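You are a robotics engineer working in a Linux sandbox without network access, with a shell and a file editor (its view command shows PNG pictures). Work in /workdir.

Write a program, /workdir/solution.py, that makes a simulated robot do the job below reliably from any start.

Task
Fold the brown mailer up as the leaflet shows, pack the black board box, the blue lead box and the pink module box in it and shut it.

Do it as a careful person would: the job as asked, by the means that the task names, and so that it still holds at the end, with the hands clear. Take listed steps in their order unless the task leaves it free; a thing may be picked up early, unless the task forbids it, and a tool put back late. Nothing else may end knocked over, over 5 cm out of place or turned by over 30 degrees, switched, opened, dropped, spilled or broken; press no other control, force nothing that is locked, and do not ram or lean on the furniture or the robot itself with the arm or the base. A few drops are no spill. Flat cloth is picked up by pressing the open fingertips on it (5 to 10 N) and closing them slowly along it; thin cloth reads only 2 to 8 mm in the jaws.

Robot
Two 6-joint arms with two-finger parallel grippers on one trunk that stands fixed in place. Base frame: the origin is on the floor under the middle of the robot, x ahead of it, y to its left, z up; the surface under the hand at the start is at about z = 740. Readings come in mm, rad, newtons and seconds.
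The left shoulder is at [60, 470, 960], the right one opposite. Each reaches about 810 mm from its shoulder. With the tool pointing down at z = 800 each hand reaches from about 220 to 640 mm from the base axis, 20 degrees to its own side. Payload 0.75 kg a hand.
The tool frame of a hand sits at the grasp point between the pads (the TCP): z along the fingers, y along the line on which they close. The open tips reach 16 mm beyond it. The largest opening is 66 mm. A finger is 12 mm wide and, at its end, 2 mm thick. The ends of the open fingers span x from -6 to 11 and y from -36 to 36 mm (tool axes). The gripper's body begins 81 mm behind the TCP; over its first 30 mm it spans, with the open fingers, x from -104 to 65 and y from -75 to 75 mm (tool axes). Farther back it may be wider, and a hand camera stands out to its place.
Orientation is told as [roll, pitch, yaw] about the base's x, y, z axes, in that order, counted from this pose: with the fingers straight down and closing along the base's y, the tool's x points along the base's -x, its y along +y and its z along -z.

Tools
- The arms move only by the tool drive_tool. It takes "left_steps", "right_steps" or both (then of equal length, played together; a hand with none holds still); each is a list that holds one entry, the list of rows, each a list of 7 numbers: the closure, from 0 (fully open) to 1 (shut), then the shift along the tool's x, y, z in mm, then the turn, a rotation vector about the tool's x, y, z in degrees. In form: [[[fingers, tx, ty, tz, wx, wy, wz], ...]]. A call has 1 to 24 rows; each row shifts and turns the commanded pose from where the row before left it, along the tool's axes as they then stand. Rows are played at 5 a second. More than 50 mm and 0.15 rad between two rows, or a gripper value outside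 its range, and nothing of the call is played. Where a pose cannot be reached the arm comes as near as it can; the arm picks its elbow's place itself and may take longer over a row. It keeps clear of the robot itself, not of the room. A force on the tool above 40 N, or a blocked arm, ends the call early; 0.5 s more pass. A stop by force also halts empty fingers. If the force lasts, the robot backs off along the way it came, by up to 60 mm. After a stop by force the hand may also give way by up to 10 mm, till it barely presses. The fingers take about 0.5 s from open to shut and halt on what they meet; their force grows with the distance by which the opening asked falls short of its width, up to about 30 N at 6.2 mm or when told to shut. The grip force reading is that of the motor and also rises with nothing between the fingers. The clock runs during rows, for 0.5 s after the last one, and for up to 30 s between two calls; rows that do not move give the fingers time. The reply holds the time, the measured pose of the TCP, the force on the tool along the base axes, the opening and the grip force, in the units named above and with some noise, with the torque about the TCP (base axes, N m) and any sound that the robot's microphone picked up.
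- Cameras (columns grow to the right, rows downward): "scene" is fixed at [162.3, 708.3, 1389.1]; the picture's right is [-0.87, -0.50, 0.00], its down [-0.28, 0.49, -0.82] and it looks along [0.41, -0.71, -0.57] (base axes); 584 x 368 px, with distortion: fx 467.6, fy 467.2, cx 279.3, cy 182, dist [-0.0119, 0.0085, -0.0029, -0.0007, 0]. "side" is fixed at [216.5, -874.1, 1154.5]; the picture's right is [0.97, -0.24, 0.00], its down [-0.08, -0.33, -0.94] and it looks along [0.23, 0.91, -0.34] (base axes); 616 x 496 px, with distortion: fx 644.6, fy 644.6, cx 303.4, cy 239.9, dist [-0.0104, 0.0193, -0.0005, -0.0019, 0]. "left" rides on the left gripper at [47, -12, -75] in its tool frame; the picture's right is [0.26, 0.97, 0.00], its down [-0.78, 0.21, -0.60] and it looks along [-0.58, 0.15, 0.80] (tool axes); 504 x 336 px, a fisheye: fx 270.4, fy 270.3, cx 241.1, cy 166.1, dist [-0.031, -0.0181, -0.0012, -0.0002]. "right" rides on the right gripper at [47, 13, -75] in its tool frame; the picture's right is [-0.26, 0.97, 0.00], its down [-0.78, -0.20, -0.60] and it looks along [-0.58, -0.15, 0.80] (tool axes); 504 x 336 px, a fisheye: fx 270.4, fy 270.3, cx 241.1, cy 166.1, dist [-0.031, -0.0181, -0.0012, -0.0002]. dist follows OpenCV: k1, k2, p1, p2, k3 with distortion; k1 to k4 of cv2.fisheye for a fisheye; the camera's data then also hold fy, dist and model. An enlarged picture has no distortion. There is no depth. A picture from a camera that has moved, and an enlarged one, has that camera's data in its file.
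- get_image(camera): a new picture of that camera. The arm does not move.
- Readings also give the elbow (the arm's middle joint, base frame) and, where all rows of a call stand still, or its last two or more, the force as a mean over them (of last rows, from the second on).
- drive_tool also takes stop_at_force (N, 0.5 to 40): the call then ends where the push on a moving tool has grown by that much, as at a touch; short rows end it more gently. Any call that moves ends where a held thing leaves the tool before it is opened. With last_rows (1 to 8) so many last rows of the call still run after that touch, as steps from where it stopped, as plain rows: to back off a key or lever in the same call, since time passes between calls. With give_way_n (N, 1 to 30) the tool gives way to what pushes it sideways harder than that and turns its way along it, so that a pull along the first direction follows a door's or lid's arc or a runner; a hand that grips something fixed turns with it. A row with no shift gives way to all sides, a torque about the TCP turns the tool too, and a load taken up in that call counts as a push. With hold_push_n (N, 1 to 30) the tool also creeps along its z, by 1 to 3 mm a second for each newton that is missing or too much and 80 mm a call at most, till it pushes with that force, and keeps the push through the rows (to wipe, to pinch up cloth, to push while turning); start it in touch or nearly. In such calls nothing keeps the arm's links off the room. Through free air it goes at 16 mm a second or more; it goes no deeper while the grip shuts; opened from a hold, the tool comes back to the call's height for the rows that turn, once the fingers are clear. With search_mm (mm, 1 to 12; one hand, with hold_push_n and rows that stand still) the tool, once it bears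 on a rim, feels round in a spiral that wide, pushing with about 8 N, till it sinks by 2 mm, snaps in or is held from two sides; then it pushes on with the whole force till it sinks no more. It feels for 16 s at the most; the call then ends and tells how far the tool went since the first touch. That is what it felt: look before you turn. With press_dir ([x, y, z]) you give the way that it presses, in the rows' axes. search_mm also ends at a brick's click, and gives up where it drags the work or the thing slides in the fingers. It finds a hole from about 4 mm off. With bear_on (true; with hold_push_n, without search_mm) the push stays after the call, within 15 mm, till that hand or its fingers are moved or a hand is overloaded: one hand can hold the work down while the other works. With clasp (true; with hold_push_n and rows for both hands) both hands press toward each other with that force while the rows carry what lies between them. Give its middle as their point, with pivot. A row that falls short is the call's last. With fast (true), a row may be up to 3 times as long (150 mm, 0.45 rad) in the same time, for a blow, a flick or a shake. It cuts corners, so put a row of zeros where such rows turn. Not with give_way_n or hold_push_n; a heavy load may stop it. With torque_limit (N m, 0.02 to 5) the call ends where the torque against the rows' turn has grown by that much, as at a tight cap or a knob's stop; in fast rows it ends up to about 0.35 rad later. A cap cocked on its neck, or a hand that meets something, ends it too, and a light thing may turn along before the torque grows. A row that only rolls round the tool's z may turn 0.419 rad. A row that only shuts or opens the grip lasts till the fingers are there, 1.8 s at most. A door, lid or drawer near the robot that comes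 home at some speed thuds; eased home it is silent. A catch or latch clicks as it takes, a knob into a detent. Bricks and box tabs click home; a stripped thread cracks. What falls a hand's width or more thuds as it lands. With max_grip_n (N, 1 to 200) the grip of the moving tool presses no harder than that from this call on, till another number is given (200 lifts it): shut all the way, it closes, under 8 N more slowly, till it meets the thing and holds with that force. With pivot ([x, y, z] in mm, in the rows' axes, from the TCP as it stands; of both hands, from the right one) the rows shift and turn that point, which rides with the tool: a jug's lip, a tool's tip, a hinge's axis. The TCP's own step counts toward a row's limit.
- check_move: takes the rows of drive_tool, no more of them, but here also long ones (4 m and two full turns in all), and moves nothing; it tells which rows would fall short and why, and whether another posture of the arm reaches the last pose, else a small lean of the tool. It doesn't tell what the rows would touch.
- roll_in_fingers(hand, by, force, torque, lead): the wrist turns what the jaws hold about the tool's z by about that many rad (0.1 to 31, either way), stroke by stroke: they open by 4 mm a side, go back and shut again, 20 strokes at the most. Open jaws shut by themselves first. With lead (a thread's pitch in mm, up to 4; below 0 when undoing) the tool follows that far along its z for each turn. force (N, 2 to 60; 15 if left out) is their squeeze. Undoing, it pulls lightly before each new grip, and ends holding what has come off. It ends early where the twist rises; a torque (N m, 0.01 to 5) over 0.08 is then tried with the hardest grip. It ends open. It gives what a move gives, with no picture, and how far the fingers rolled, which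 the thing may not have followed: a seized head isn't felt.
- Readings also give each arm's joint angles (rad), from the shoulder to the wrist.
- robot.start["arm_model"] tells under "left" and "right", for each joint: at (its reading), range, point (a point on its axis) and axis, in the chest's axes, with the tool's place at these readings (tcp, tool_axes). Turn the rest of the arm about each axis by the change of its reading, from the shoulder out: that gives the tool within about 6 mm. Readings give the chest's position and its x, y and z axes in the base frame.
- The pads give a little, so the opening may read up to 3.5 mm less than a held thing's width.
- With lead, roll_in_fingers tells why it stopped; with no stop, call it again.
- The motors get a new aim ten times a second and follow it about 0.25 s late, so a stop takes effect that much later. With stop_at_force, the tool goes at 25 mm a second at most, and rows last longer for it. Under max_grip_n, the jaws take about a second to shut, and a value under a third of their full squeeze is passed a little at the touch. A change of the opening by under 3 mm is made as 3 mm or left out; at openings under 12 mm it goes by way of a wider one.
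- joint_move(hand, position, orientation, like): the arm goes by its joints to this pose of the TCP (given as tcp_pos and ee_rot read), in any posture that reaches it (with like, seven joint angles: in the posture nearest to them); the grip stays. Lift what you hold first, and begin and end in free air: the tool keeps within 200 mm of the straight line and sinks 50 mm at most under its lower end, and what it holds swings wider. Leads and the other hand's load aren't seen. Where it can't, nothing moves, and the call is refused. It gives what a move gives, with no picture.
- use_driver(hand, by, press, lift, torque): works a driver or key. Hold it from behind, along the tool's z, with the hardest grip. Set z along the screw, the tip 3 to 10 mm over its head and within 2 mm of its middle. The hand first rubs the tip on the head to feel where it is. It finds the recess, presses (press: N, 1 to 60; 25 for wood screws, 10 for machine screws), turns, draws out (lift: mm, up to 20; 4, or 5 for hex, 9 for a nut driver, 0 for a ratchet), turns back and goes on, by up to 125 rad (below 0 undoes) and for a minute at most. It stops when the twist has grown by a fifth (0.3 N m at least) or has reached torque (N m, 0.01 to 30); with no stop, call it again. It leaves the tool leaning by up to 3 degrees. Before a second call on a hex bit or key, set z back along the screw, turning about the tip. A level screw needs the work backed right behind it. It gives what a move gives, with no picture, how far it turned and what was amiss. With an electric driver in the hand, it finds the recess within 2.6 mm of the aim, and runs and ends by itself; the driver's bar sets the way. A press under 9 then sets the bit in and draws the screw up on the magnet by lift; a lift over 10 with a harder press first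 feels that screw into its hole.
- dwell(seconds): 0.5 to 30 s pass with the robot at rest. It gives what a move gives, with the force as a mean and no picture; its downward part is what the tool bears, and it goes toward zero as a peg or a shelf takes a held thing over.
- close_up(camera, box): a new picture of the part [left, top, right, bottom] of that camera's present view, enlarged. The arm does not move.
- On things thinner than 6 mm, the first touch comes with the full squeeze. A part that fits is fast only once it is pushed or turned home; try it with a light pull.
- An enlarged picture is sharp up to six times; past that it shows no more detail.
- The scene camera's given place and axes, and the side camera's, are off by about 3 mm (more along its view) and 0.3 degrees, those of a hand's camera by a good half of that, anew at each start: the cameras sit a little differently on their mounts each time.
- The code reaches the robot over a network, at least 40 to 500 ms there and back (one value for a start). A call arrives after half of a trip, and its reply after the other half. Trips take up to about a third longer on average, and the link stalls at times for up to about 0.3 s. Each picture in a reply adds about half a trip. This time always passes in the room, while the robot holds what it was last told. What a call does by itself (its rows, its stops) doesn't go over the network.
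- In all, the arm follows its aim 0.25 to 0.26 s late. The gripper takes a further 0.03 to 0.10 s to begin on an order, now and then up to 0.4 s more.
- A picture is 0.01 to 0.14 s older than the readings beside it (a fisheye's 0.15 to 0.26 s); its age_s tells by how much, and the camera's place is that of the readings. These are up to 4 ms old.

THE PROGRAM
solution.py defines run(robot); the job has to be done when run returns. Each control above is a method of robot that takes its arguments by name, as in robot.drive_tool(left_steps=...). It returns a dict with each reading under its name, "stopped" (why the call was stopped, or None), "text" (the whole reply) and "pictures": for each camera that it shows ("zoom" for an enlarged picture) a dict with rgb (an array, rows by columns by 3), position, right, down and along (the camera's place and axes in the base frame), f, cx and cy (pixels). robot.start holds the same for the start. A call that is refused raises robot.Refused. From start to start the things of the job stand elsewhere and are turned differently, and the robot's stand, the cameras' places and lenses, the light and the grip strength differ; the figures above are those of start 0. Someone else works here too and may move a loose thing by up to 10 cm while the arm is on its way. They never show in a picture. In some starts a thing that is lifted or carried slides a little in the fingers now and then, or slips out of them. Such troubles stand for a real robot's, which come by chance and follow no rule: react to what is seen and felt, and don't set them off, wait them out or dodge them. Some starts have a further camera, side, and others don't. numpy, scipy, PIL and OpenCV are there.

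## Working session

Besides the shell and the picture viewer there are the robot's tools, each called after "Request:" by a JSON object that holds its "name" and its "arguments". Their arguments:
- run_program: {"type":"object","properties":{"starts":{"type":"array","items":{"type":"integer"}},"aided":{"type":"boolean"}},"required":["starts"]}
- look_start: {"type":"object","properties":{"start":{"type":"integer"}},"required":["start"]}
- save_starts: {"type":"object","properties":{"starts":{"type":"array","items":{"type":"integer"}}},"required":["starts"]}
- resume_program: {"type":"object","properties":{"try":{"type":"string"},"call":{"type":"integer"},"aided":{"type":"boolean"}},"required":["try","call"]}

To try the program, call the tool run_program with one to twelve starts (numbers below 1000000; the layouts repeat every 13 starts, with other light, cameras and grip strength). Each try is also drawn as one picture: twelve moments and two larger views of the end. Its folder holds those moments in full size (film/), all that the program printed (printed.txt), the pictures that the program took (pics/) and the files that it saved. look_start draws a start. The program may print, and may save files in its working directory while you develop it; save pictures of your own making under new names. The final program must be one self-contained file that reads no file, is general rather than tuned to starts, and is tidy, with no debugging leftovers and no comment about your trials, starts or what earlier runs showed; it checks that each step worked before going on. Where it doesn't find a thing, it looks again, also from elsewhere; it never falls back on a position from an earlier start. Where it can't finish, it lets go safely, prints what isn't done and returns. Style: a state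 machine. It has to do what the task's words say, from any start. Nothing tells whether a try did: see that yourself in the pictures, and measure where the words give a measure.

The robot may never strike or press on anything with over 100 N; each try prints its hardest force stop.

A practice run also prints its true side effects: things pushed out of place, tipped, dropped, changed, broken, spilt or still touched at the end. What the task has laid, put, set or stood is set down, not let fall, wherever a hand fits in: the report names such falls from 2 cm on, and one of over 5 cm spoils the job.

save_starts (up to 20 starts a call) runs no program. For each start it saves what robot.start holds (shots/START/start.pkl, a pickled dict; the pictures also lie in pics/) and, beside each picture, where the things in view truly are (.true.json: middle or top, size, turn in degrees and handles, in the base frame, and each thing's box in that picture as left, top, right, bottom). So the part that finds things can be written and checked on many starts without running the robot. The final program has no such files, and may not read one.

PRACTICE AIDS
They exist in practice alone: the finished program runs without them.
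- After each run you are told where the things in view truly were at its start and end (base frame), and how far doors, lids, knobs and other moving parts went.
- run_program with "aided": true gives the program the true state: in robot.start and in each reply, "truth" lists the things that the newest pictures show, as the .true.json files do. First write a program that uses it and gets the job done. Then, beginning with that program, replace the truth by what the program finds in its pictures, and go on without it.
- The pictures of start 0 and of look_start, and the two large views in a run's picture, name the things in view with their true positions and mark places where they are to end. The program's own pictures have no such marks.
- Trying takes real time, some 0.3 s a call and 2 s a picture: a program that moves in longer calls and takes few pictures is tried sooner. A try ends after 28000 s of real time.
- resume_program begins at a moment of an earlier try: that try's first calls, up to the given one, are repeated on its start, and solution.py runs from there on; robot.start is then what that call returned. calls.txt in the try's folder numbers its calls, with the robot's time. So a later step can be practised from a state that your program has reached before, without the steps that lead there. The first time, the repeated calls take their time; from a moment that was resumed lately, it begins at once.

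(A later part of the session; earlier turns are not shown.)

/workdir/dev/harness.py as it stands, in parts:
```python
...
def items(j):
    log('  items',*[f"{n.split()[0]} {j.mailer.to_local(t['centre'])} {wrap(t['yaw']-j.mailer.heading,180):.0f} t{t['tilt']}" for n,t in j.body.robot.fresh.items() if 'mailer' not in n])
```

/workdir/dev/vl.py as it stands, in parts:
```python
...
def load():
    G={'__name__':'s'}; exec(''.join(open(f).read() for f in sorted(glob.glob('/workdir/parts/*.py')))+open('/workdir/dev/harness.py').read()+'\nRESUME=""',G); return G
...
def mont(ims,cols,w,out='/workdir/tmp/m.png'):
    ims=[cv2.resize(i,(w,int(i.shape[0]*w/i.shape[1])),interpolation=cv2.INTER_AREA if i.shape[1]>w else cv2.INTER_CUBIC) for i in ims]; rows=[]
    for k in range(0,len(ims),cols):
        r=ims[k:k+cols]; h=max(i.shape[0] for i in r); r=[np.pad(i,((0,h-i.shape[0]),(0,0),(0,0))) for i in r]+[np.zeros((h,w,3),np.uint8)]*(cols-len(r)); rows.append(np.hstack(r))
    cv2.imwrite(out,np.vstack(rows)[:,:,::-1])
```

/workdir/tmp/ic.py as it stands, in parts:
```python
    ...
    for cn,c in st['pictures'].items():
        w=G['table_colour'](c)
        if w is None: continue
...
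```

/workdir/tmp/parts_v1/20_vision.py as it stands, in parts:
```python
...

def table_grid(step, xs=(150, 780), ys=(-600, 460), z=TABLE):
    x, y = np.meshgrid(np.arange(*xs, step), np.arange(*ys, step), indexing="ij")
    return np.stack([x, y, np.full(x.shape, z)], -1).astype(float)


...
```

```bash
cd /workdir; cat parts/50_walls.py parts/60_pack.py
```

```text
    # ------------------------------------------------------------ front and back wall

    def by_wing(self, back, wing, tipped=0.0, reach=116, **more):
        """The right hand's goal while it holds its wing, with the back wall at this angle and
        the floor tipped up about the front crease."""
        goal = self.on("right", "wing", (182, reach, CARD / 2),
                       {"back": back, "lid": 0, "wing": wing}, (0, 90, 0, 180), ride=True, **more)
        rot = turn(self.mailer.axes[:, 1], -tipped)
        crease = self.mailer.to_base([-WALL_U, 0, CARD / 2])
        goal.point, goal.axes = crease + rot @ (goal.point - crease), rot @ goal.axes
        return goal

    def raise_wing(self):
        """Bend up the right wing, which serves as a handle for the walls."""
        self.hold("left", 172, 35, (0, 35, 6))
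        level = self.meet_edge("right", 178, 141, 4.5)

        def edge(a, push):
            return self.on("right", "wing", (178, 141, level * cosd(a)), {"wing": a},
                           (0, 8), (0, -push, 0), finger=JAW)

        self.move({"right": [edge(a, 4) for a in [*LIFT_STEPS, *range(40, 81, 4)]]})
        self.wait(6)
        self.mailer.angles["right wing"] = 38
        self.move({"right": [*(edge(a, 0) for a in range(72, 30, -8)),
                             self.at("right", 170, 175, 70, (0, 20))],
                   **self.brace("right", (0, 0, 0))})
        self.let_go("left")

    def take_wing(self):
        self.move({"right": [self.at("right", 150, 180, 110, (0, 35, 0, 90), grip=0.68),
                             self.by_wing(0, 40, reach=152)]}, settle=True)
        self.move({"right": [self.by_wing(0, 40, pace=8), Goal(grip=1.0, rows=4)]})

    def start_front_crease(self):
        """Pin the front wall and tip up the rest, so that the wall's edge stays off the table."""
        def tipping(angles):
            return {"right": [self.by_wing(0, 40 - 0.4 * a, tipped=a) for a in angles]}

        self.move(tipping(range(4, 53, 4)))
        self.wait(8)
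        self.move(tipping(range(48, 19, -4)))
        self.let_go("left")
        self.move(tipping(range(16, -1, -4)))
        self.mailer.angles["front"] = 22

    def fold_back_wall(self):
        self.hold("left", 0, 185, (0, 28, 0))
        self.move({"right": [self.by_wing(b, np.interp(b, [0, 100, 160], [40, 0, -35]))
                             for b in range(4, 149, 4)]})

        def ridge(b, off=0, **more):
            return self.on("left", "lid", (LID_U + 7, 30, -off), {"back": b, "lid": 6},
                           (0, 20, -8), **more)

        self.let_go("left", height=90)
        self.move({"left": [ridge(138, shift=50 * UP), ridge(138, 8)]}, settle=True)
        self.move({"left": [ridge(b, push=(0, 0, (b - 136) * 0.6)) for b in range(138, 155, 2)],
                   "right": [self.by_wing(b, -35) for b in range(148, 161, 2)]})
        self.wait(SETTING_TIME); say(self,'left','ridge'); see(self,'ridge',size=400)
        self.move({"left": [ridge(140, push=(0, 0, 0), rows=4), ridge(140, shift=50 * UP)],
                   "right": [self.by_wing(146, -30, rows=4)]})
        self.hold("left", 0, 185, (0, 28, 0))
        self.move({"right": [*(self.by_wing(b, np.interp(b, [90, 160], [8, -35]))
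                               for b in range(140, 89, -5)),
                             Goal(grip=0.3, rows=3), self.by_wing(90, 0, reach=180)]})
        self.mailer.angles.update({"back": 90, "lid": 2, "right wing": 2,
                                   "left back ear": -39, "right back ear": -39})
        self.move({"right": [self.at("right", 60, 240, 170, (0, 50, 0, 90)),
                             self.at("right", -40, 220, 150, (0, 10))]})
        self.let_go("left")

    def fold_front_wall(self):
        def edge(a, effort=1.0, off=0, **more):
            grip, slope = np.interp(a, [90, 116], [0, 0.4]), max(0, 68 - a)
            pose = (66, np.interp(a, [60, 150], [20, 24]), -10)
            push = (np.interp(a, [20, 100, 150], [3.5, 3, 1.5]), 0,
                    np.interp(a, [20, 60, 160], [2, 2.5, 4]))
            point = (-LID_U + 11 * cosd(slope) - off, -25, -11 * sind(slope))
            return self.on("right", "front", point, {"front": a}, pose, effort * np.array(push),
                           finger=JAW * (1 - grip), grip=grip, **more)

        start = self.mailer.angles["front"]
        self.hold("left", 27, 120, (0, 36, 9), back=17)
        self.move({"right": [edge(start, 0, 14, shift=60 * UP), edge(start, 0, 14)]}, settle=True)
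        self.move({"right": [edge(start, rows=6)], **self.brace("right", (3, 0, 0), 6)})
        say(self,'left'); see(self,'met',save=False)
        self.move({"right": [edge(a) for a in np.arange(start + 3, 121, 4)]})
        angle = 120
        for effort in (7, 11, 15, 18, 21, 24, 26):
            slant = min(angle + 25, 176)
            push = effort * np.array([sind(slant) / 2, 0, cosd(slant) / 1.35])
            goal = edge(angle + 4, rows=4)
            goal.force = self.mailer.axes @ push
            self.move({"right": [goal], **self.brace("right", push * [1, 0, 0], 4, HOLD - 2)})
            u, _, z = self.place_of("right", 0.6 * JAW)
            angle = np.clip(np.degrees(np.arctan2(z - 3, -u - WALL_U)), 120, 150)
            say(self,'right',f'{effort} {angle:.0f}',JAW*.6); say(self,'left'); see(self,'top',save=False)
            if angle >= 150:
                break
        self.wait(SETTING_TIME); say(self,'right','top',JAW*.6); see(self,'top',size=300)
        self.mailer.angles.update({"front": 92, "left front ear": -39, "right front ear": -39})
        self.move({"right": [*(edge(a, 0) for a in range(150, 69, -10)),
                             self.at("right", -90, -20, 85, (66, 10), finger=JAW),
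                             self.at("right", -70, 210, 130, (0, 10))],
                   **self.brace("right", (0, 0, 0))})
        self.move({"left": [Goal(force=np.zeros(3), rows=2), self.at("left", 20, 125, 25, pace=6),
                            self.at("left", 0, 200, 60), self.at("left", -60, 210, 130, (0, 20))]})

    # ------------------------------------------------------------ ears and side walls

    def fold_ear(self, hand, wall):
        """Sweep an ear round with the shut fingertips, low down so that the wall stays."""
        name, ahead = wall + " ear", wall == "back"
        start = self.mailer.angles[sided(hand, name)]

        def face(a, reach=43, off=0, **more):
            point = ((WALL_U + 15) * (1 if ahead else -1), EAR_V + reach,
                     np.interp(a, [0, 60, 100], [-9, -6, -3]) - off)
            pitches = [0, 10, 12, 16] if ahead else [4, 4, -6, -15]
            pose = (0, np.interp(a, [70, 140], [50, 50 if ahead else 40]),
                    np.interp(a, [0, 40, 140, 170], pitches), -70)
            goal = self.on(hand, name, point, {name: a}, pose, **more)
            goal.point[2] = TABLE + np.interp(a, [0, 90, 140], [20, 20, 13])
            return goal

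        before = face(start, 95, 13, shift=30 * UP) if ahead else face(start, 43, 13, shift=70 * UP)
        self.move({hand: [before, face(start, 43, 13)]}, settle=True)
        self.move({hand: [face(a, push=(0, 0, np.interp(a - start, [0, 18, 170], [0.3, 1.1, 1.4])))
                          for a in np.linspace(start, 146, 27)]})
        self.wait(SETTING_TIME)
        self.mailer.angles[sided(hand, name)] = 88
        self.move({hand: [*(face(a, push=(0, 0, 0)) for a in range(140, 69, -10)),
                          self.at(hand, 10 if ahead else -10, 195, 60)]})

    def fold_ears(self, hand):
        self.reach_in(OTHER[hand], -2, 15, (0, 21, 9, 190), down=LIGHT_HOLD + 2)
        self.move({hand: [self.at(hand, -60, 190, 110, (0, 30, 0, -30), grip=1.0)]})
        self.fold_ear(hand, "front")
        self.fold_ear(hand, "back")
        self.move({hand: [self.at(hand, -60, 210, 130, (0, 20))]})
        self.reach_out(OTHER[hand])

    def on_flap(self, hand, outer, bow, reach, off, pose=None, push=None, u=0, **more):
        """A goal outside a side flap's inner panel; bow is the fold of its two upper creases."""
        return self.on(hand, "inner", (u, INNER_V + reach, -off),
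                       {"outer": outer, "rim": bow / 2, "inner": bow / 2}, pose, push, **more)

    def start_flap(self, hand):
        """Lift a side flap by its edge till that edge stays off the table."""
        level = self.meet_edge(hand, 0, EDGE_V, 4)

        def edge(a, push):
            return self.on_flap(hand, 0, a, EDGE_V - INNER_V, -level * cosd(a), (0, 8),
                                push * np.array([0, -cosd(min(a, 15)), sind(min(a, 15))]), finger=JAW)

        self.move({hand: [edge(a, 4) for a in LIFT_STEPS]})
        self.wait(10)
        self.mailer.angles.update({hand + " rim": 10, hand + " inner": 10})
        self.move({hand: [*(edge(a, 0) for a in range(34, 15, -6)),
                          self.at(hand, 0, 245, 40, finger=JAW)],
                   **self.brace(hand, (0, 0, 0))})

    def raise_side_wall(self, hand):
        """Get one open finger under the flap's edge and carry the wall up against the ears."""
        angles = self.mailer.angles
        outer, bow = angles[hand + " outer"], angles[hand + " rim"] + angles[hand + " inner"]

        def under(outer, bow, push=0.0, off=0, **more):
            slope = max(0, 55 - outer - bow)
            goal = self.on_flap(hand, outer, bow, 57 - 14 * cosd(slope) + off, 14 * sind(slope),
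                                (0, np.interp(outer, [30, 80], [38, 46]), 4), (0, 0, push),
                                finger=JAW, grip=0.0, **more)
            goal.point[2] = max(goal.point[2], TABLE + 4)
            return goal

        self.move({hand: [under(outer, bow, off=22)]}, settle=True)
        self.move({hand: [under(outer, bow, 0.8, pace=5)], **self.brace(hand, (0, -0.8, 0))})
        self.move({hand: [under(a, bow + min(a - outer, 18), 1.2)
                          for a in np.arange(outer + 2, 91, 3)]})
        self.move({hand: [under(91, b, 2) for b in np.linspace(bow + 22, 75, 8)]})
        self.wait(SETTING_TIME)
        see(self,'over',at=(0,SIGN[hand]*100,60),size=400,cam='scene')
        angles.update({hand + " outer": 52, hand + " rim": 25, hand + " inner": 18})
        self.move({hand: [*(under(a, a - 20) for a in range(85, 34, -10)),
                          self.at(hand, -20, 220, 140, (0, 20))],
                   **self.brace(hand, (0, 0, 0))})

    def roll_side_wall(self, hand):
        """Press the inner panel over with one finger, then pinch it against the outer wall."""
        angles = self.mailer.angles
        outer, bow = angles[hand + " outer"], angles[hand + " rim"] + angles[hand + " inner"]
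        u = -10

        def face(outer, bow, push=0.0, off=0, **more):
            return self.on_flap(hand, outer, bow, 42, 2 + off,
                                (0, np.interp(bow, [60, 110], [22, 12]), 9, 190), (0, 0, push),
                                u, finger=JAW, grip=0.0, **more)

        def astride(z, grip, lean, **more):
            return self.at(hand, u, WALL_V + 2.5, z, (0, lean, 9, 184), finger=-max(JAW * (1 - grip), 6),
                           grip=grip, **more)

        self.move({hand: [self.at(hand, -50, 220, 140, (0, 15, 10, 190), grip=0.0),
                          face(outer, bow, off=18)]}, settle=True)
        self.move({hand: [*(face(a, bow + 0.3 * (a - outer), 1) for a in np.linspace(outer, 91, 12)),
                          *(face(91, b, 2) for b in np.linspace(bow + 18, 100, 10))]})
        self.move({hand: [astride(z, grip, lean, push=(0, 0, -2), rows=2) for z, grip, lean in
                          ((42, 0.1, 11), (36, 0.2, 9), (28, 0.22, 7), (22, 0.25, 5), (18, 0.3, 3))]})
        self.wait(SETTING_TIME)
        see(self,'down',save=False,cam='scene')
        self.body.clicks = 0
        for attempt in range(3):
            self.move({hand: [astride(23, grip, 0, push=(0, 0, 0)) for grip in np.linspace(0.36, 1, 10)]},
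                      max_grip_n=200)
            say(self,hand,'pinch')
            self.move({hand: [Goal(rows=3), astride(10, 1, 0, push=(0, 0, -11), rows=12), Goal(rows=3)]},
                      max_grip_n=8)
            say(self,hand,'slid'); see(self,'slid',save=False,cam='scene')
            self.move({hand: [Goal(force=np.zeros(3), rows=2), Goal(grip=0.6, rows=3),
                              astride(23, 0.6, 0, pace=8)]}, max_grip_n=200)
            if self.body.clicks >= 2:
                break
        angles.update({hand + " outer": 90, hand + " rim": 92, hand + " inner": 87})
        self.move({hand: [Goal(shift=60 * UP, pace=15), self.at(hand, -60, 210, 130, (0, 15, 10, 190))]})

    def seat_side_wall(self, hand):
        """Press on the rim with the flank of the fingers, so that the tabs go right home."""
        def over(z, **more):
            return self.at(hand, -5, 86, z, (0, 50, 4, -70), grip=1.0, **more)

        self.move({hand: [self.at(hand, -40, 190, 120, (0, 30, 0, -30)), over(84)]}, settle=True)
        self.move({hand: [over(66, pace=5), over(61, push=(0, 0, -9), rows=5), Goal(rows=3)]})
        say(self,hand,'seat')
        self.move({hand: [over(66, push=(0, 0, 0), rows=3), over(88, pace=10),
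                          self.at(hand, -60, 210, 130, (0, 20))]})

    # ------------------------------------------------------------ packing

    def over_box(self, hand):
        return self.at(hand, -50, 230, 130)

    def grasp_of(self, hand, item):
        """The best way for a hand to take an item across its width: (margin, pitch, heading)."""
        arm, options = self.arms[hand], []
        for heading in (item.heading, item.heading + 180):
            for pitch in (8, 14, 20):
                axes = turn(UP, heading) @ attitude(hand, 0, 0, pitch, 180)
                options.append((arm.spare_reach(item.centre + 60 * UP, axes) - pitch / 2, pitch, heading))
        return max(options)

    def pick(self, hand, item):
        _, pitch, heading = self.grasp_of(hand, item)
        axes = turn(UP, heading) @ attitude(hand, 0, 0, pitch, 180)
        point = item.centre + turn(UP, heading) @ [-GRIP_OFFSET, 0, 0]
        point[2] = TABLE + item.grip_height
        self.move({hand: [Goal(point + 100 * UP, axes, grip=0.0),
                          Goal(point + (item.size[2] + 5) * UP)]}, settle=True)
        self.move({hand: [Goal(point, pace=8)]}, settle=True)
        self.move({hand: [Goal(grip=1.0, rows=7)]}, max_grip_n=18)
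        say(self,hand,'picked')
        self.move({hand: [Goal(shift=20 * UP, pace=8), Goal(shift=85 * UP)]}, carrying=True)
        return pitch

    def put(self, hand, item, pitch, v):
        def at(z, **more):
            return self.at(hand, MIDDLE_U - GRIP_OFFSET, SIGN[hand] * v, z + item.grip_height,
                           (0, 0, pitch, 180), **more)

        via = self.over_box(hand)
        via.axes = at(0).axes
        self.move({hand: [via, at(80), at(30, pace=15)]}, settle=True, carrying=True)
        self.move({hand: [at(CARD + 3, pace=8)]}, settle=True, carrying=True)
        self.move({hand: [at(CARD - 1, pace=2), Goal(rows=1)]})
        say(self,hand,'put'); see(self,'put',at=(0,0,30),size=300,cam='scene')
        self.move({hand: [Goal(grip=1 - (self.body.gap(hand) + 8) / 66, rows=4),
                          at(30, pace=8), at(85)]}, max_grip_n=200)

    def spread(self, hand):
        """Open the fingers between the two outer boxes, to make room for the third."""
        def at(z, **more):
            return self.at(hand, MIDDLE_U - 2, SIGN[hand] * 1.5, z, (0, 0, 12, 180), **more)

        self.move({hand: [at(85, grip=1.0), at(32)]}, settle=True)
        self.move({hand: [at(8, pace=8)]}, settle=True)
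        self.move({hand: [at(8, grip=grip) for grip in np.linspace(0.9, 0.39, 10)]
                   + [Goal(rows=2), Goal(grip=0.7, rows=2), at(85, pace=20)]})

    # ------------------------------------------------------------ lid

    def hold_contents(self, hand):
        """Pin the mailer through the box in its middle."""
        pose = (0, 20, 22, 195)
        self.move({hand: [self.at(hand, -60, 210, 130, (0, 15, 10, 190), grip=1.0),
                          self.at(hand, -30, 20, 110, pose), self.at(hand, -8, 5, 52)]}, settle=True)
        self.move({hand: [self.at(hand, -8, 5, 38, pace=6), Goal(force=-LIGHT_HOLD * UP, rows=2)]})

    def leave_contents(self, hand):
        self.move({hand: [Goal(force=np.zeros(3), rows=2), Goal(shift=10 * UP, pace=5),
                          self.at(hand, -35, 20, 95), self.at(hand, -70, 210, 130, (0, 15, 10, 190)),
                          self.at(hand, -60, 220, 140, (0, 20))]})

    def fold_wing(self, hand):
        """Sweep a wing round with the shut fingertips, coming from the side."""
        start = self.mailer.angles[hand + " wing"]

        def face(a, reach=39, off=0, push=0.0, **more):
            point = (LID_U + 55, WING_V + reach, np.interp(a, [0, 70, 110], [-7, -3, -3]) - off)
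            goal = self.on(hand, "wing", point, {"wing": a}, None, (0, 0, push), grip=1.0, **more)
            goal.axes = self.mailer.axes @ attitude(hand, np.interp(a, [0, 150], [-12, 12]), 76, 0, -72)
            return goal

        self.move({hand: [face(start, 100, 16), face(start, 39, 16)]}, settle=True)
        self.move({hand: [face(a, push=np.interp(a - start, [0, 18], [0.3, 1.3]))
                          for a in np.linspace(start, 152, 28)]})
        self.wait(SETTING_TIME); see(self,'wing',size=400,at=(0,0,100),cam='scene')
        self.mailer.angles[hand + " wing"] = 90
        self.move({hand: [*(face(a) for a in range(140, 79, -10)), face(80, off=70)]})

    def hold_rim(self, hand):
        """Pin a side wall with one fingertip on its top and the other outside it."""
        def at(v, z, **more):
            return self.at(hand, 10, v, z, (0, 55, 0), finger=-6.5, grip=0.8, **more)

        self.move({hand: [at(140, 100), at(112, 66)]}, settle=True)
        self.move({hand: [at(99.5, 66, pace=4)]}, settle=True)
        self.move({hand: [at(99.5, 60, pace=3), Goal(force=-LIGHT_HOLD * UP, rows=2)]})

    def from_front(self, pitch, lean=18):
        """The right hand's axes, closing across the lid's creases and swung toward the robot."""
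        return self.mailer.axes @ turn([0, -1, 0], pitch) @ attitude("right", 0, lean, 0, -90)

    def crease_tuck(self):
        """Take the tuck flap by its edge and bend it forward while the lid stays upright."""
        def held(tuck, reach=32, slack=0, **more):
            return self.on("right", "tuck", (TUCK_U + reach, 40, CARD / 2), {"lid": 1, "tuck": tuck},
                           axes=self.from_front(tuck + slack), **more)

        self.move({"right": [self.at("right", -10, 200, 260, (0, 30, 0, -90), grip=0.5),
                             held(0, 75)]}, settle=True)
        self.move({"right": [held(0, pace=10)]}, settle=True)
        self.move({"right": [Goal(grip=1.0, rows=4),
                             *(held(a, slack=min(a, 4)) for a in range(3, 94, 3))]})
        self.wait(SETTING_TIME)
        say(self,'right','tuck'); see(self,'bent',size=400,at=(0,0,100),cam='scene')
        self.mailer.angles.update({"lid": 3, "tuck": 57})
        self.move({"right": [*(held(a) for a in range(90, 54, -6)), Goal(grip=0.6, rows=3),
                             held(54, 75, pace=15)]})

    def tuck_in(self):
        """Get the ridge between lid and tuck flap into the jaws and lead the flap into the box;
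        then the rear finger alone presses the lid home."""
        def by_flap(lid, tuck, reach, pitch, back, down, off=0):
            goal = self.on("right", "tuck", (TUCK_U + reach, 10, -off), {"lid": lid, "tuck": tuck},
                           axes=self.from_front(pitch, np.interp(lid, [0, 40], [24, 10])),
                           finger=-20.5, grip=1 - 41 / 66)
            goal.force = self.mailer.axes @ [back / 2, 0, -down / 1.35]
            return goal

        def by_lid(lid, gap, pitch, back, down):
            goal = self.on("right", "lid", (TUCK_U - 38, 10, 0), {"lid": lid},
                           axes=self.from_front(pitch, 10), finger=gap / 2, grip=1 - gap / 66)
            goal.force = self.mailer.axes @ [back / 2, 0, -down / 1.35]
            return goal

        def follow(place, *stations):
            for first, last in zip(stations, stations[1:]):
                goals = [place(*station) for station in np.linspace(first, last, 8)[1:]]
                self.move({"right": goals, "left": [Goal(force=-LIGHT_HOLD * UP - goal.force * [1, 1, 0])
                                                    for goal in goals]})
                say(self,'right',finger=-20.5); see(self,str(last),size=350,at=(0,0,70),cam='scene',save=last[0]>44)

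        start = (2, 55, 38, 0, 0, 0)
        self.move({"right": [by_flap(*start, off=45), by_flap(*start, off=10)]}, settle=True)
        follow(by_flap, start, (10, 75, 38, 0, -1.5, 3.5), (22, 95, 38, 0, 0, 5.5),
               (35, 116, 37, 3, 0.5, 6), (52, 120, 38, 22, 1.5, 5.5), (70, 118, 38, 38, 3, 4.5))
        follow(by_lid, (70, 41, 38, 3, 4.5), (73, 56, 0, -1, 4), (92, 60, -6, 0, 10))
        self.wait(SETTING_TIME)
        self.mailer.angles.update({"lid": 90, "tuck": 89})
        self.let_go(*HANDS)
```

```bash
cd /workdir; cat dev/harness.py dev/mk.py tmp/e.py dev/vl.py; cat dev/dry.py
```

```text
# ======== development harness
import pickle, base64, zlib, copy, os, time, traceback
DRY=False
np.set_printoptions(precision=1, suppress=True, linewidth=170)
def log(*a):
    if not DRY:
        with open('log.txt','a') as f: print(*a,file=f)
class Tap:
    def __init__(s, robot, n=0): s._r=robot; s.n=n; s.start=robot.start; s.Refused=robot.Refused; s.truth={}; s.fresh={}; s.film=0; s.t=0
    def __getattr__(s, k):
        def f(**kw):
            r=getattr(s._r,k)(**kw); s.n+=1; s.t=r.get('time',s.t)
            if r.get('truth'): s.truth={t['name']:t for t in r['truth']}; s.fresh.update(s.truth)
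            if k=='drive_tool':
                extra=[l for l in r['text'].split('\n') if l and not l.startswith(('left_','right_','chest','time','left joints','right joints'))]
                if extra: log('   !',s.n,[e[:150] for e in extra])
            return r
        return f
def short(n): return ''.join(w[0] for w in n.split()).upper() if ' ' in n else n
TN={'brown mailer '+k:v for k,v in {'front wall':'front','back wall':'back','lid':'lid','tuck flap':'tuck'}.items()}
for _s in HANDS:
    for k,v in {'front ear':'front ear','back ear':'back ear','outer wall':'outer','wall top':'rim','inner wall':'inner','lid wing':'wing','wing':'wing'}.items(): TN[f'brown mailer {_s} {k}']=f'{_s} {v}'
CEN={'back':(85.3,0),'lid':(169.5,0),'tuck':(249,0),'front':(-85.3,0)}
for _s,_g in SIGN.items(): CEN.update({f'{_s} {k}':(u,_g*v) for k,(u,v) in {'back ear':(84.5,124.5),'front ear':(-84.5,124.5),'wing':(168,115),'outer':(0,132.3),'rim':(0,164.7),'inner':(0,196.3)}.items()})
def infer(A,T,m):
    C={TN.get(n,n):np.array(t['centre']) for n,t in T.items() if 'now' in t}
    def chain(n): return [] if n=='floor' else [n]+chain(PANELS[n][0])
    miss=sorted({k for n in C if n in CEN for k in chain(n)}-set(A))
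    if not miss: return
    def res(x):
        f=Mailer(*m['centre'][:2],m['yaw']+90,{**dict.fromkeys(CREASES,0),**{k:v for k,v in A.items() if k in CEN},**dict(zip(miss,x))},m['centre'][2]-1.5).frames()
        return np.concatenate([f[n][0]@[*CEN[n],1.5]+f[n][1]-c for n,c in C.items() if n in CEN]+[x*.003])
    A.update(zip(miss,least_squares(res,np.full(len(miss),50.)).x))
def true_state(T):
    m=T.get('brown mailer'); A={TN[n]:t['now'] for n,t in T.items() if 'now' in t and n in TN}
    if m: infer(A,T,m)
    return m,A
def told(m,A): return f"{(*m['centre'],wrap(m['yaw']+90),m['tilt']) if m else None} "+' '.join(f"{short(n)}={a:.0f}" for n,a in sorted(A.items()) if abs(a)>2.5)
def see(j, tag='', at=(0,0,50), size=520, cam='side', save=True):
    tap=j.body.robot
    if DRY or not AIDED or not SEE: return
    if cam not in j.cams: cam='scene'
    c=j.cams[cam]; d=j.mailer.to_base(at)-c['position']; z=d@c['along']
    u=c['cx']+c['f']*(d@c['right'])/z; v=c['cy']+c['f']*(d@c['down'])/z; w=c['f']*size/z/2; H,W=c['shape']; h=w*H/W
    try: p=tap.close_up(camera=cam,box=[int(b) for b in [max(0,u-w),max(0,v-h),min(W,u+w),min(H,v+h)]])['pictures']['zoom']
    except tap.Refused: return
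    if save: cv2.imwrite(f's{tap.film:02d}.png',p['rgb'][:,:,::-1]); tap.film+=1
    log('  T',tap.film-1 if save else '',tag,told(*true_state(tap.truth)))
def say(j, hand, tag='', finger=0.):
    a=j.arms[hand]; p,R=a.pose(); M=j.mailer.axes
    log('    ',tag,hand[0],j.mailer.to_local(p+R[:,1]*finger*SIGN[hand]),'lag',a.lag()@M,'F',np.array(j.body.reply[hand+'_ft_force'])@M,'gap',j.body.gap(hand))
def packed(views): return [dict({k:v for k,v in c.items() if k not in('rgb','colours')},png=cv2.imencode('.png',c['rgb'])[1]) for c in views]
def note(j,tag,*a,views=None,**more):
    log(tag,*a); tap=j.body.robot
    if views and not DRY: pickle.dump(dict(tag=tag,views=packed(views),white=j.eyes.white,truth=dict(tap.fresh),mailer=vars(j.mailer),job=plain(j),**more),open(f'look{tap.n:04d}.pk','wb'))
def plain(o):
    if isinstance(o,(Body,Eyes,Arm,Kinematics,Mailer,Job,Item)): return ('@',type(o).__name__,{k:plain(v) for k,v in vars(o).items() if k not in('robot','move') and not(k=='arms' and not isinstance(o,Body))})
    if isinstance(o,dict): return {k:plain(v) for k,v in o.items() if k not in('pictures','rgb','colours','truth')}
    return o
def revive(o):
    if isinstance(o,tuple) and len(o)==3 and isinstance(o[0],str) and o[0]=='@':
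        c=globals()[o[1]]; x=c.__new__(c); vars(x).update(revive(o[2])); return x
    if isinstance(o,dict): return {k:revive(v) for k,v in o.items()}
    return o
def mark(j, tag):
    n=j.body.robot.n
    if not DRY: pickle.dump((n,plain(j)),open(f'mark_{tag}.pk','wb')); log('MARK',tag,n,f't={j.body.robot.t:.0f}')
def begin(robot):
    global AIDED
    AIDED='truth' in robot.start or bool(RESUME)
    if RESUME:
        n,st=pickle.loads(zlib.decompress(base64.b64decode(RESUME))); old=revive(st); tap=Tap(robot,n)
        j=Job.__new__(Job); vars(j).update(vars(old))
        j.body.robot=j.eyes.robot=tap; j.arms=j.eyes.arms=j.body.arms; j.move=j.body.move; j.body.clicks=0
        return j
    j=Job(Tap(robot)); j.cams={k:dict({a:b for a,b in v.items() if a!='rgb'},shape=v['rgb'].shape[:2]) for k,v in robot.start['pictures'].items()}
    return j
SEE=True; AIDED=True
def true_inspect(j,creases=(),hands=HANDS,**aim):
    tap=j.body.robot; tap.fresh={}
    if DRY: j.eyes.look=lambda *a:[]
    views=j.look_at_mailer(hands,**aim)
    if DRY: return
    m,A=true_state(tap.fresh)
    note(j,'LOOK',tap.n,told(m,A),views=views,creases=list(creases))
    j.mailer=Mailer(*m['centre'][:2],wrap(m['yaw']+90),{**j.mailer.angles,**A}) if m else j.mailer.supposing(A)
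def titem(j,name):
    if DRY: return Item(name,*{'black':(491,-435,21),'blue':(567,263,-77),'pink':(446,-354,144)}[name])
    for c in ('scene','side'):
        j.body.robot.get_image(camera=c)
        for n,t in j.body.robot.truth.items():
            if n.startswith(name): return Item(name,*t['centre'][:2],t['yaw'])
def items(j):
    log('  items',*[f"{n.split()[0]} {j.mailer.to_local(t['centre'])} {wrap(t['yaw']-j.mailer.heading,180):.0f} t{t['tilt']}" for n,t in j.body.robot.fresh.items() if 'mailer' not in n])
#!/usr/bin/env python3
# mk.py [run mark] < experiment
import sys,glob,base64,zlib,pickle
src=''.join(open(f).read() for f in sorted(glob.glob('/workdir/parts/*.py')))+open('/workdir/dev/harness.py').read()
res=''
if len(sys.argv)>2:
    f=glob.glob(f'/workdir/runs/{sys.argv[1]}*/mark_{sys.argv[2]}.pk')[0]; raw=open(f,'rb').read()
    res=base64.b64encode(zlib.compress(raw)).decode(); print(f.split('/')[-2],'call',pickle.loads(raw)[0])
exp=sys.stdin.read(); open('/workdir/tmp/exp.py','w').write(exp)
out=src+f'RESUME={res!r}\n'+exp; compile(out,'s','exec'); open('/workdir/solution.py','w').write(out)
Job.inspect=true_inspect
class Stop(Exception): pass
def seq(j):
    L,R='left','right'; A=lambda n:j.mailer.angles[n]
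    def need(ok,what):
        if not ok and not DRY: raise Stop(what)
    def centre(x,y):
        for k in range(5):
            if abs(j.mailer.x-x)<9 and abs(j.mailer.y-y)<12 and abs(wrap(j.mailer.heading))<3.5: return
            j.slide(x,y,0); j.inspect()
        need(False,'centre')
    if not DRY: j.survey()
    j.inspect(); items(j); mark(j,'a'); centre(340,-20); items(j); mark(j,'b')
    j.raise_wing(); j.inspect(['right wing']); need(A('right wing')>25,'wing'); mark(j,'c')
    j.hold(L,-74,60,(-20,15,2)); j.take_wing(); say(j,R,'wing'); j.start_front_crease(); j.inspect(['front'],[L]); need(A('front')>10,'fcrease'); mark(j,'d')
    j.fold_back_wall(); j.inspect(['back','lid','front','left back ear','right back ear','right wing']); need(A('back')>83,'back'); mark(j,'e')
    centre(398,-20); mark(j,'g')
    j.fold_front_wall(); j.inspect(['back','front','left front ear','right front ear']); need(A('front')>84,'front'); mark(j,'h')
    for h in (R,L):
        j.fold_ears(h); j.inspect([h+' front ear',h+' back ear']); need(min(A(h+' front ear'),A(h+' back ear'))>70,'ears'); mark(j,'i'+h[0])
    for h,v in ((R,45),(L,41)):
        C=[h+' outer',h+' rim',h+' inner']; aim=dict(side=SIGN[h]*110,place=(-100,200,140))
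        j.reach_in(OTHER[h],-2,v,(0,19,9,190)); j.start_flap(h); j.inspect(C,[h],**aim); need(A(C[1])+A(C[2])>8,'flap'); mark(j,'k'+h[0])
        j.raise_side_wall(h); j.inspect(C,[h],**aim); need(A(C[0])>30,'raise'); mark(j,'l'+h[0])
        j.roll_side_wall(h); j.seat_side_wall(h); log('clicks',j.body.clicks); n=j.body.clicks; j.reach_out(OTHER[h]); j.inspect(C); need(n>=2,'click'); mark(j,'n'+h[0])
    items(j)
    for name,h,v in (('black',R,-40),('blue',L,42),('pink',R,1.5)):
        it=titem(j,name); log(name,it.centre,j.grasp_of(h,it))
        if j.grasp_of(h,it)[0]<-5: continue
        j.move({h:[j.at(h,-50,230,150,(0,0,10,180))]}); j.put(h,it,j.pick(h,it),v)
        if name=='blue': j.spread(h)
        j.move({h:[j.over_box(h)]}); j.inspect(); items(j)
    mark(j,'r'); aim=dict(height=110,place=(-85,190,200))
    for h in (R,L):
        j.hold_contents(OTHER[h]); j.fold_wing(h); j.leave_contents(OTHER[h]); j.inspect([h+' wing','lid'],**aim); need(80<A(h+' wing')<104,'wings')
    mark(j,'s'); j.hold_rim(L); j.crease_tuck(); j.inspect(['lid','tuck'],[R],**aim); mark(j,'t'); j.tuck_in(); j.inspect(['lid','tuck']); items(j)
    need(A('lid')>87,'lid')
def run(robot):
    j=begin(robot); t=time.time()
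    try: seq(j); print('ALL DONE')
    except (Stop,Trouble) as e:
        print('STOP',repr(e),[f.name for f in traceback.extract_tb(e.__traceback__)][2:]); log('STOP',repr(e))
        if DRY: raise
    log('real',time.time()-t)
# helpers for saved looks
import sys,glob,pickle,numpy as np,cv2
def load():
    G={'__name__':'s'}; exec(''.join(open(f).read() for f in sorted(glob.glob('/workdir/parts/*.py')))+open('/workdir/dev/harness.py').read()+'\nRESUME=""',G); return G
def look(G,f):
    d=pickle.load(open(f,'rb'))
    for c in d['views']:
        c['rgb']=cv2.imdecode(c['png'],1); c['colours']=G['balanced'](c,d['white'][c['name']])
    return d
def mont(ims,cols,w,out='/workdir/tmp/m.png'):
    ims=[cv2.resize(i,(w,int(i.shape[0]*w/i.shape[1])),interpolation=cv2.INTER_AREA if i.shape[1]>w else cv2.INTER_CUBIC) for i in ims]; rows=[]
    for k in range(0,len(ims),cols):
        r=ims[k:k+cols]; h=max(i.shape[0] for i in r); r=[np.pad(i,((0,h-i.shape[0]),(0,0),(0,0))) for i in r]+[np.zeros((h,w,3),np.uint8)]*(cols-len(r)); rows.append(np.hstack(r))
    cv2.imwrite(out,np.vstack(rows)[:,:,::-1])
# dry run of solution.py (a resume experiment): reach and clearance
import sys,numpy as np,pickle,traceback
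sys.path.insert(0,'/workdir/dev'); import clr
G={'__name__':'sol'}; exec(open('/workdir/solution.py').read(),G)
class Fake:
    Refused=KeyError; start=pickle.load(open('/workdir/shots/5/start.pkl','rb'))
    def dwell(s,**kw): return {}
    def drive_tool(s,**kw):
        r={'stopped':None,'text':''}
        for h,a in J[0].arms.items():
            q=np.zeros(7); q[[0,1,3,4,5,6]]=a.aim; r[h+'_joint angles']=q; r[h+'_finger_gap']=max(2.5,66*(1-a.grip)); r[h+'_ft_force']=np.zeros(3)
        return r
J=[]; ob=G['begin']
def begin(r):
    J.append(ob(r))
    if J[0].mailer is None: J[0].mailer=G['Mailer'](*[float(a) for a in (sys.argv[sys.argv.index('-m')+1] if '-m' in sys.argv else '322,14,6').split(',')])
    return J[0]
G['begin']=begin; G['DRY']=True
oon=G['Job'].on
def on(s,hand,panel,point,angles,*a,**k):
    g=oon(s,hand,panel,point,angles,*a,**k); g.angles={G['sided'](hand,n):v for n,v in angles.items()}; return g
G['Job'].on=on
om=G['Body'].move; sh=G['short']
def move(s,ways,**kw):
    plans={}; states={}
    for h,goals in ways.items():
        a=s.arms[h]; keep=(a.aim,a.grip,a.force); plans[h]=[]; states[h]=[]
        try:
            for g in goals:
                p=a.plan([g]); plans[h]+=p; states[h]+=[getattr(g,'angles',None)]*len(p); a.aim,a.grip,a.force=p[-1]
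        finally: a.aim,a.grip,a.force=keep
    n=max(map(len,plans.values())); low=gap=q5=plate=lim=1e9; jump=0; hit={}; ang={}
    for i in range(n):
        C={}
        for h in ways:
            st=states[h][min(i,len(states[h])-1)]; ang={**ang,**st} if st else {k:v for k,v in ang.items() if len(ways)>1}
        m=J[0].mailer.supposing(ang)
        for h,a in s.arms.items():
            q,g=(plans[h][min(i,len(plans[h])-1)][:2] if h in plans else (a.aim,a.grip)); p,R=a.pose(q)
            B=p+clr.BODY@R.T; F=clr.fingers(g); Fw=p+F@R.T; C[h]=np.vstack([B[::7],Fw[::5]])
            if h in plans or ang:
                for k,(d,_,near) in clr.panel_dist(G,m,B).items():
                    if d<6: hit.setdefault(h[0]+'BODY-'+(sh(k) if ' ' in k else k),[]).append((i,d))
                for k,(d,_,near) in clr.panel_dist(G,m,Fw).items():
                    if len(near) and (h in plans or -F[near,2].min()>8): hit.setdefault(h[0]+'-'+(sh(k) if ' ' in k else k),[]).append((i,-F[near,2].min()))
            if h in plans:
                low=min(low,B[:,2].min()-740); q5=min(q5,abs(np.degrees(q[4]))); pr=plans[h][min(i,len(plans[h]))-1][0] if i else a.aim; jump=max(jump,np.degrees(np.abs(q-pr).max()))
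                plate=min(plate,np.maximum(B[:,0]-180,B[:,2]-833).min()); lim=min(lim,np.degrees(np.minimum(q-a.kin.limits[:,0],a.kin.limits[:,1]-q).min()))
        gap=min(gap,np.linalg.norm(C['left'][:,None]-C['right'],axis=2).min())
    msg=[f'{k} {v:.0f}' for k,v,t in(('low',low,low<15),('hands',gap,gap<35),('q5',q5,q5<15),('jump',jump,jump>14),('plate',plate,plate<15),('lim',lim,lim<8)) if t]
    msg+=[f"{k}[{v[0][0]}-{v[-1][0]}/{n} {(min if 'BODY' in k else max)(x[1] for x in v):.0f}]" for k,v in hit.items() if 'BODY' in k or max(x[1] for x in v)>(5 if '-a' not in sys.argv else -1) and '-b' not in sys.argv]
    if msg or '-v' in sys.argv:
        fr=[f for f in traceback.extract_stack() if f.filename=='<string>' and f.name not in('move','play')]
        print('>'.join(f'{f.name}:{f.lineno-L0 if f.lineno>L0 else f.lineno}' for f in fr[-2:]),*msg,*([{h[0]:np.degrees(p[-1][0]).round() for h,p in plans.items()}] if '-v' in sys.argv else []))
    om(s,ways,**kw)
L0=open('/workdir/solution.py').read().split('\nRESUME=')[0].count('\n')+2
G['Body'].move=move
try: G['run'](Fake()); print('dry ok')
except Exception as e:
    print('DRY FAIL',repr(e),[(f.name,f.lineno-L0 if f.lineno>L0 else f.lineno) for f in traceback.extract_tb(e.__traceback__) if f.filename=='<string>'])
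```

```bash
cd /workdir; ls shots/0 shots/0/pics; python3 - <<'E'
import json,glob,pickle
for s in range(13):
    T={}
    for f in glob.glob(f'shots/{s}/pics/*.true.json'):
        d=json.load(open(f))
        for t in (d if isinstance(d,list) else d.get('things',[])): T[t['name']]=t
    st=pickle.load(open(f'shots/{s}/start.pkl','rb'))
    print(s,'side' in st['pictures'],[(n.split()[0] if n.split()[0] in('black','blue','pink') else n,[round(v) for v in t['centre'][:2]],round(t['yaw'])) for n,t in sorted(T.items()) if 'brown mailer' not in n])
E
python3 - <<'E'
import sys; sys.path.insert(0,'/workdir/dev'); from vl import *
ims=[]
for s in (0,2,6,12):
    st=pickle.load(open(f'/workdir/shots/{s}/start.pkl','rb'))
    ims.append(st['pictures']['scene']['rgb'])
mont(ims,2,600)
E
```

```text
shots/0:
pics
start.pkl

shots/0/pics:
000_left.json
000_left.png
000_left.true.json
000_right.json
000_right.png
000_right.true.json
000_scene.json
000_scene.png
000_scene.true.json
000_side.json
000_side.png
000_side.true.json
0 True [('black', [497, -342], -174), ('blue', [441, 276], 47), ('pink', [647, -234], -85)]
1 True [('black', [588, -415], -79), ('blue', [612, 226], 164), ('pink', [500, -314], -111)]
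2 True [('black', [342, -472], 70), ('blue', [451, 279], -8), ('pink', [538, -341], -135)]
3 True [('black', [348, -380], 141), ('blue', [452, 225], -5), ('pink', [465, -290], -82)]
4 True [('black', [574, -363], -156), ('blue', [557, 314], -136), ('pink', [446, -351], 108)]
5 True [('black', [491, -435], 21), ('blue', [567, 263], -77), ('pink', [413, -306], 126)]
6 True [('black', [514, -387], -41), ('blue', [586, 242], 13), ('pink', [663, -162], -165)]
7 True [('black', [668, -170], -155), ('blue', [407, 272], -6), ('pink', [327, -406], 159)]
8 True [('black', [362, -307], -28), ('blue', [461, 249], -11), ('pink', [526, -339], 49)]
9 True [('black', [659, -226], -8), ('blue', [543, 303], -94), ('pink', [414, -323], 179)]
10 True [('black', [637, -208], 85), ('blue', [385, 238], -59), ('pink', [414, -385], -52)]
11 True [('black', [487, -369], 12), ('blue', [419, 238], -33), ('pink', [591, -288], 110)]
12 True [('black', [290, -478], -31), ('blue', [525, 289], 37), ('pink', [280, -291], 112)]
```

View /workdir/tmp/m.png

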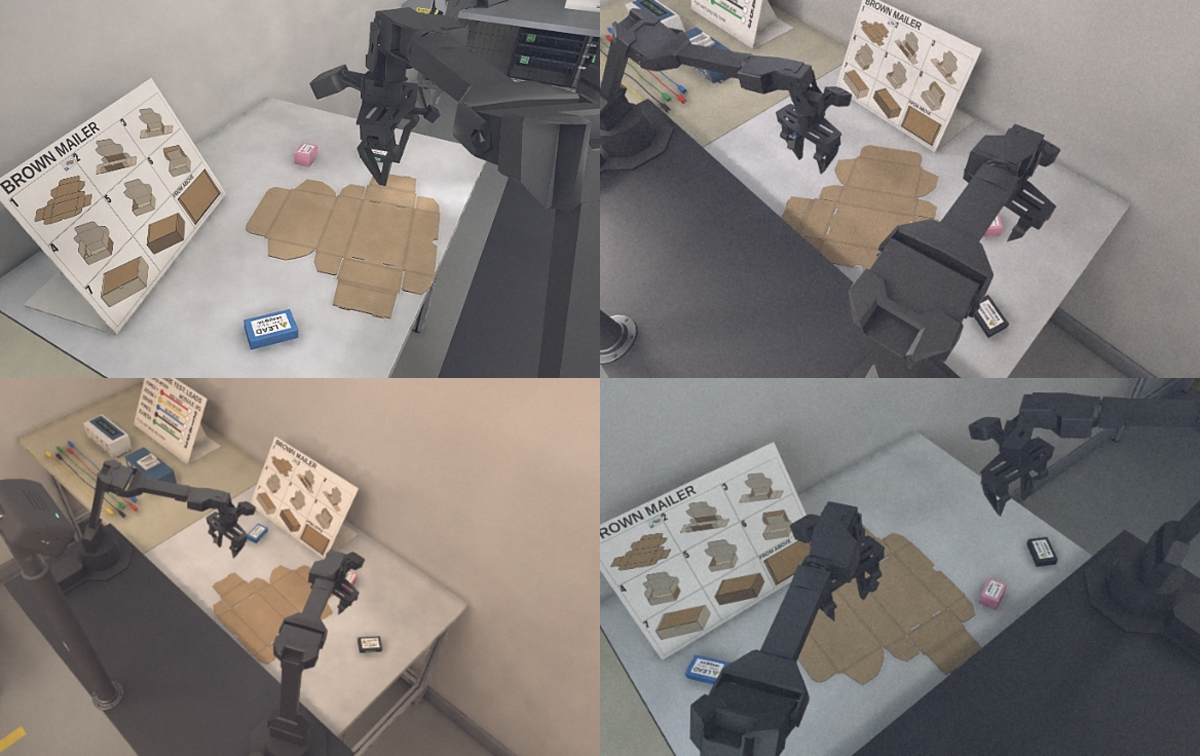

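```bash
cd /workdir; cat > tmp/top.py <<'E'
import sys; sys.path.insert(0,'/workdir/dev'); from vl import *
G=load(); ims=[]
for s in range(12):
    st=pickle.load(open(f'/workdir/shots/{s}/start.pkl','rb'))
    grid=G['table_grid'](3,(100,900),(-700,560))
    best=None
    for n in ('scene','side','left','right'):
        c=st['pictures'].get(n)
        w=G['table_colour'](c)
        if w is None: continue
        im=G['sample'](G['balanced'](c,w),G['project'](c,grid)); im=np.nan_to_num(im)
        if best is None: best=im
        else:
            m=(im.sum(-1)>best.sum(-1))&(best.sum(-1)<1.6); best[m]=im[m]
    im=np.clip(best[::-1,::-1]*200,0,255).astype(np.uint8).copy()
    for x in range(200,900,100): cv2.line(im,(0,int((900-x)/3)),(8,int((900-x)/3)),(255,0,0),1)
    for y in range(-600,560,100): cv2.line(im,(int((560-y)/3),258),(int((560-y)/3),266),(255,0,0) if y else (0,255,0),1)
    P=lambda x,y:(int((560-y)/3),int((900-x)/3))
    cv2.rectangle(im,P(235,-365),P(565,275),(0,200,0),1)
    cv2.putText(im,str(s),(12,20),0,.7,(255,255,0),2); ims.append(im)
mont(ims,3,420)
E
python3 tmp/top.py; cat dev/sweep.py
```

```text
import sys,numpy as np,pickle,traceback,cv2,json,glob
sys.path.insert(0,'/workdir/dev'); import clr
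G={'__name__':'sol'}; exec(open('/workdir/solution.py').read(),G); G['DRY']=True
class Fake:
    Refused=KeyError; start=pickle.load(open('/workdir/shots/5/start.pkl','rb'))
    def dwell(s,**kw): return {}
    def drive_tool(s,**kw):
        r={'stopped':None,'text':''}
        for h,a in J[0].arms.items():
            q=np.zeros(7); q[[0,1,3,4,5,6]]=a.aim; r[h+'_joint angles']=q; r[h+'_finger_gap']=max(2.5,66*(1-a.grip)); r[h+'_ft_force']=np.zeros(3)
        return r
J=[]; ob=G['begin']
def begin(r): J.append(ob(r)); J[0].mailer=G['Mailer'](340,-20,0); return J[0]
G['begin']=begin; orow=G['Arm'].row; PTS={}
def row(s,q,g,f):
    names=[x.name for x in traceback.extract_stack()]; 
    if 'seq' in names:
        step=names[names.index('seq')+1]
        if step not in('pick','put'):
            p,R=s.pose(q); P=p+np.vstack([clr.BODY,clr.fingers(g)])@R.T; PTS.setdefault(step,[]).append(P[P[:,2]<785])
    return orow(s,q,g,f)
G['Arm'].row=row; G['run'](Fake())
for k,v in PTS.items():
    P=np.vstack(v)
    for zz in (766,779):
        Q=P[(P[:,2]<zz)&(abs(P[:,1]+20)>140)]
        if len(Q): print(k,zz-740,'x',Q[:,0].min().round(),Q[:,0].max().round(),'y',Q[:,1].min().round(),Q[:,1].max().round())
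for s in range(13):
    seen={}
    for f in glob.glob(f'/workdir/shots/{s}/pics/*.true.json'):
        d=json.load(open(f)); d=d if isinstance(d,list) else d.get('things',d)
        for t in d: seen[t['name']]=t
    out=[]
    for n,t in sorted(seen.items()):
        if 'mailer' in n: continue
        best=(1e9,'')
        for k,v in PTS.items():
            P=np.vstack(v)
            if not len(P): continue
            L=(P-t['centre'])@G['turn'](G['UP'],t['yaw']); d=np.linalg.norm(np.maximum(abs(L)-np.array(t['size'])/2,0),axis=1).min(); best=min(best,(d,k))
        out.append(f"{n.split()[0]} {t['centre'][0]:.0f},{t['centre'][1]:.0f},{t['yaw']:.0f}"+(f" **{best[0]:.0f} {best[1]}" if best[0]<15 else ''))
    print(s,' | '.join(out))
```

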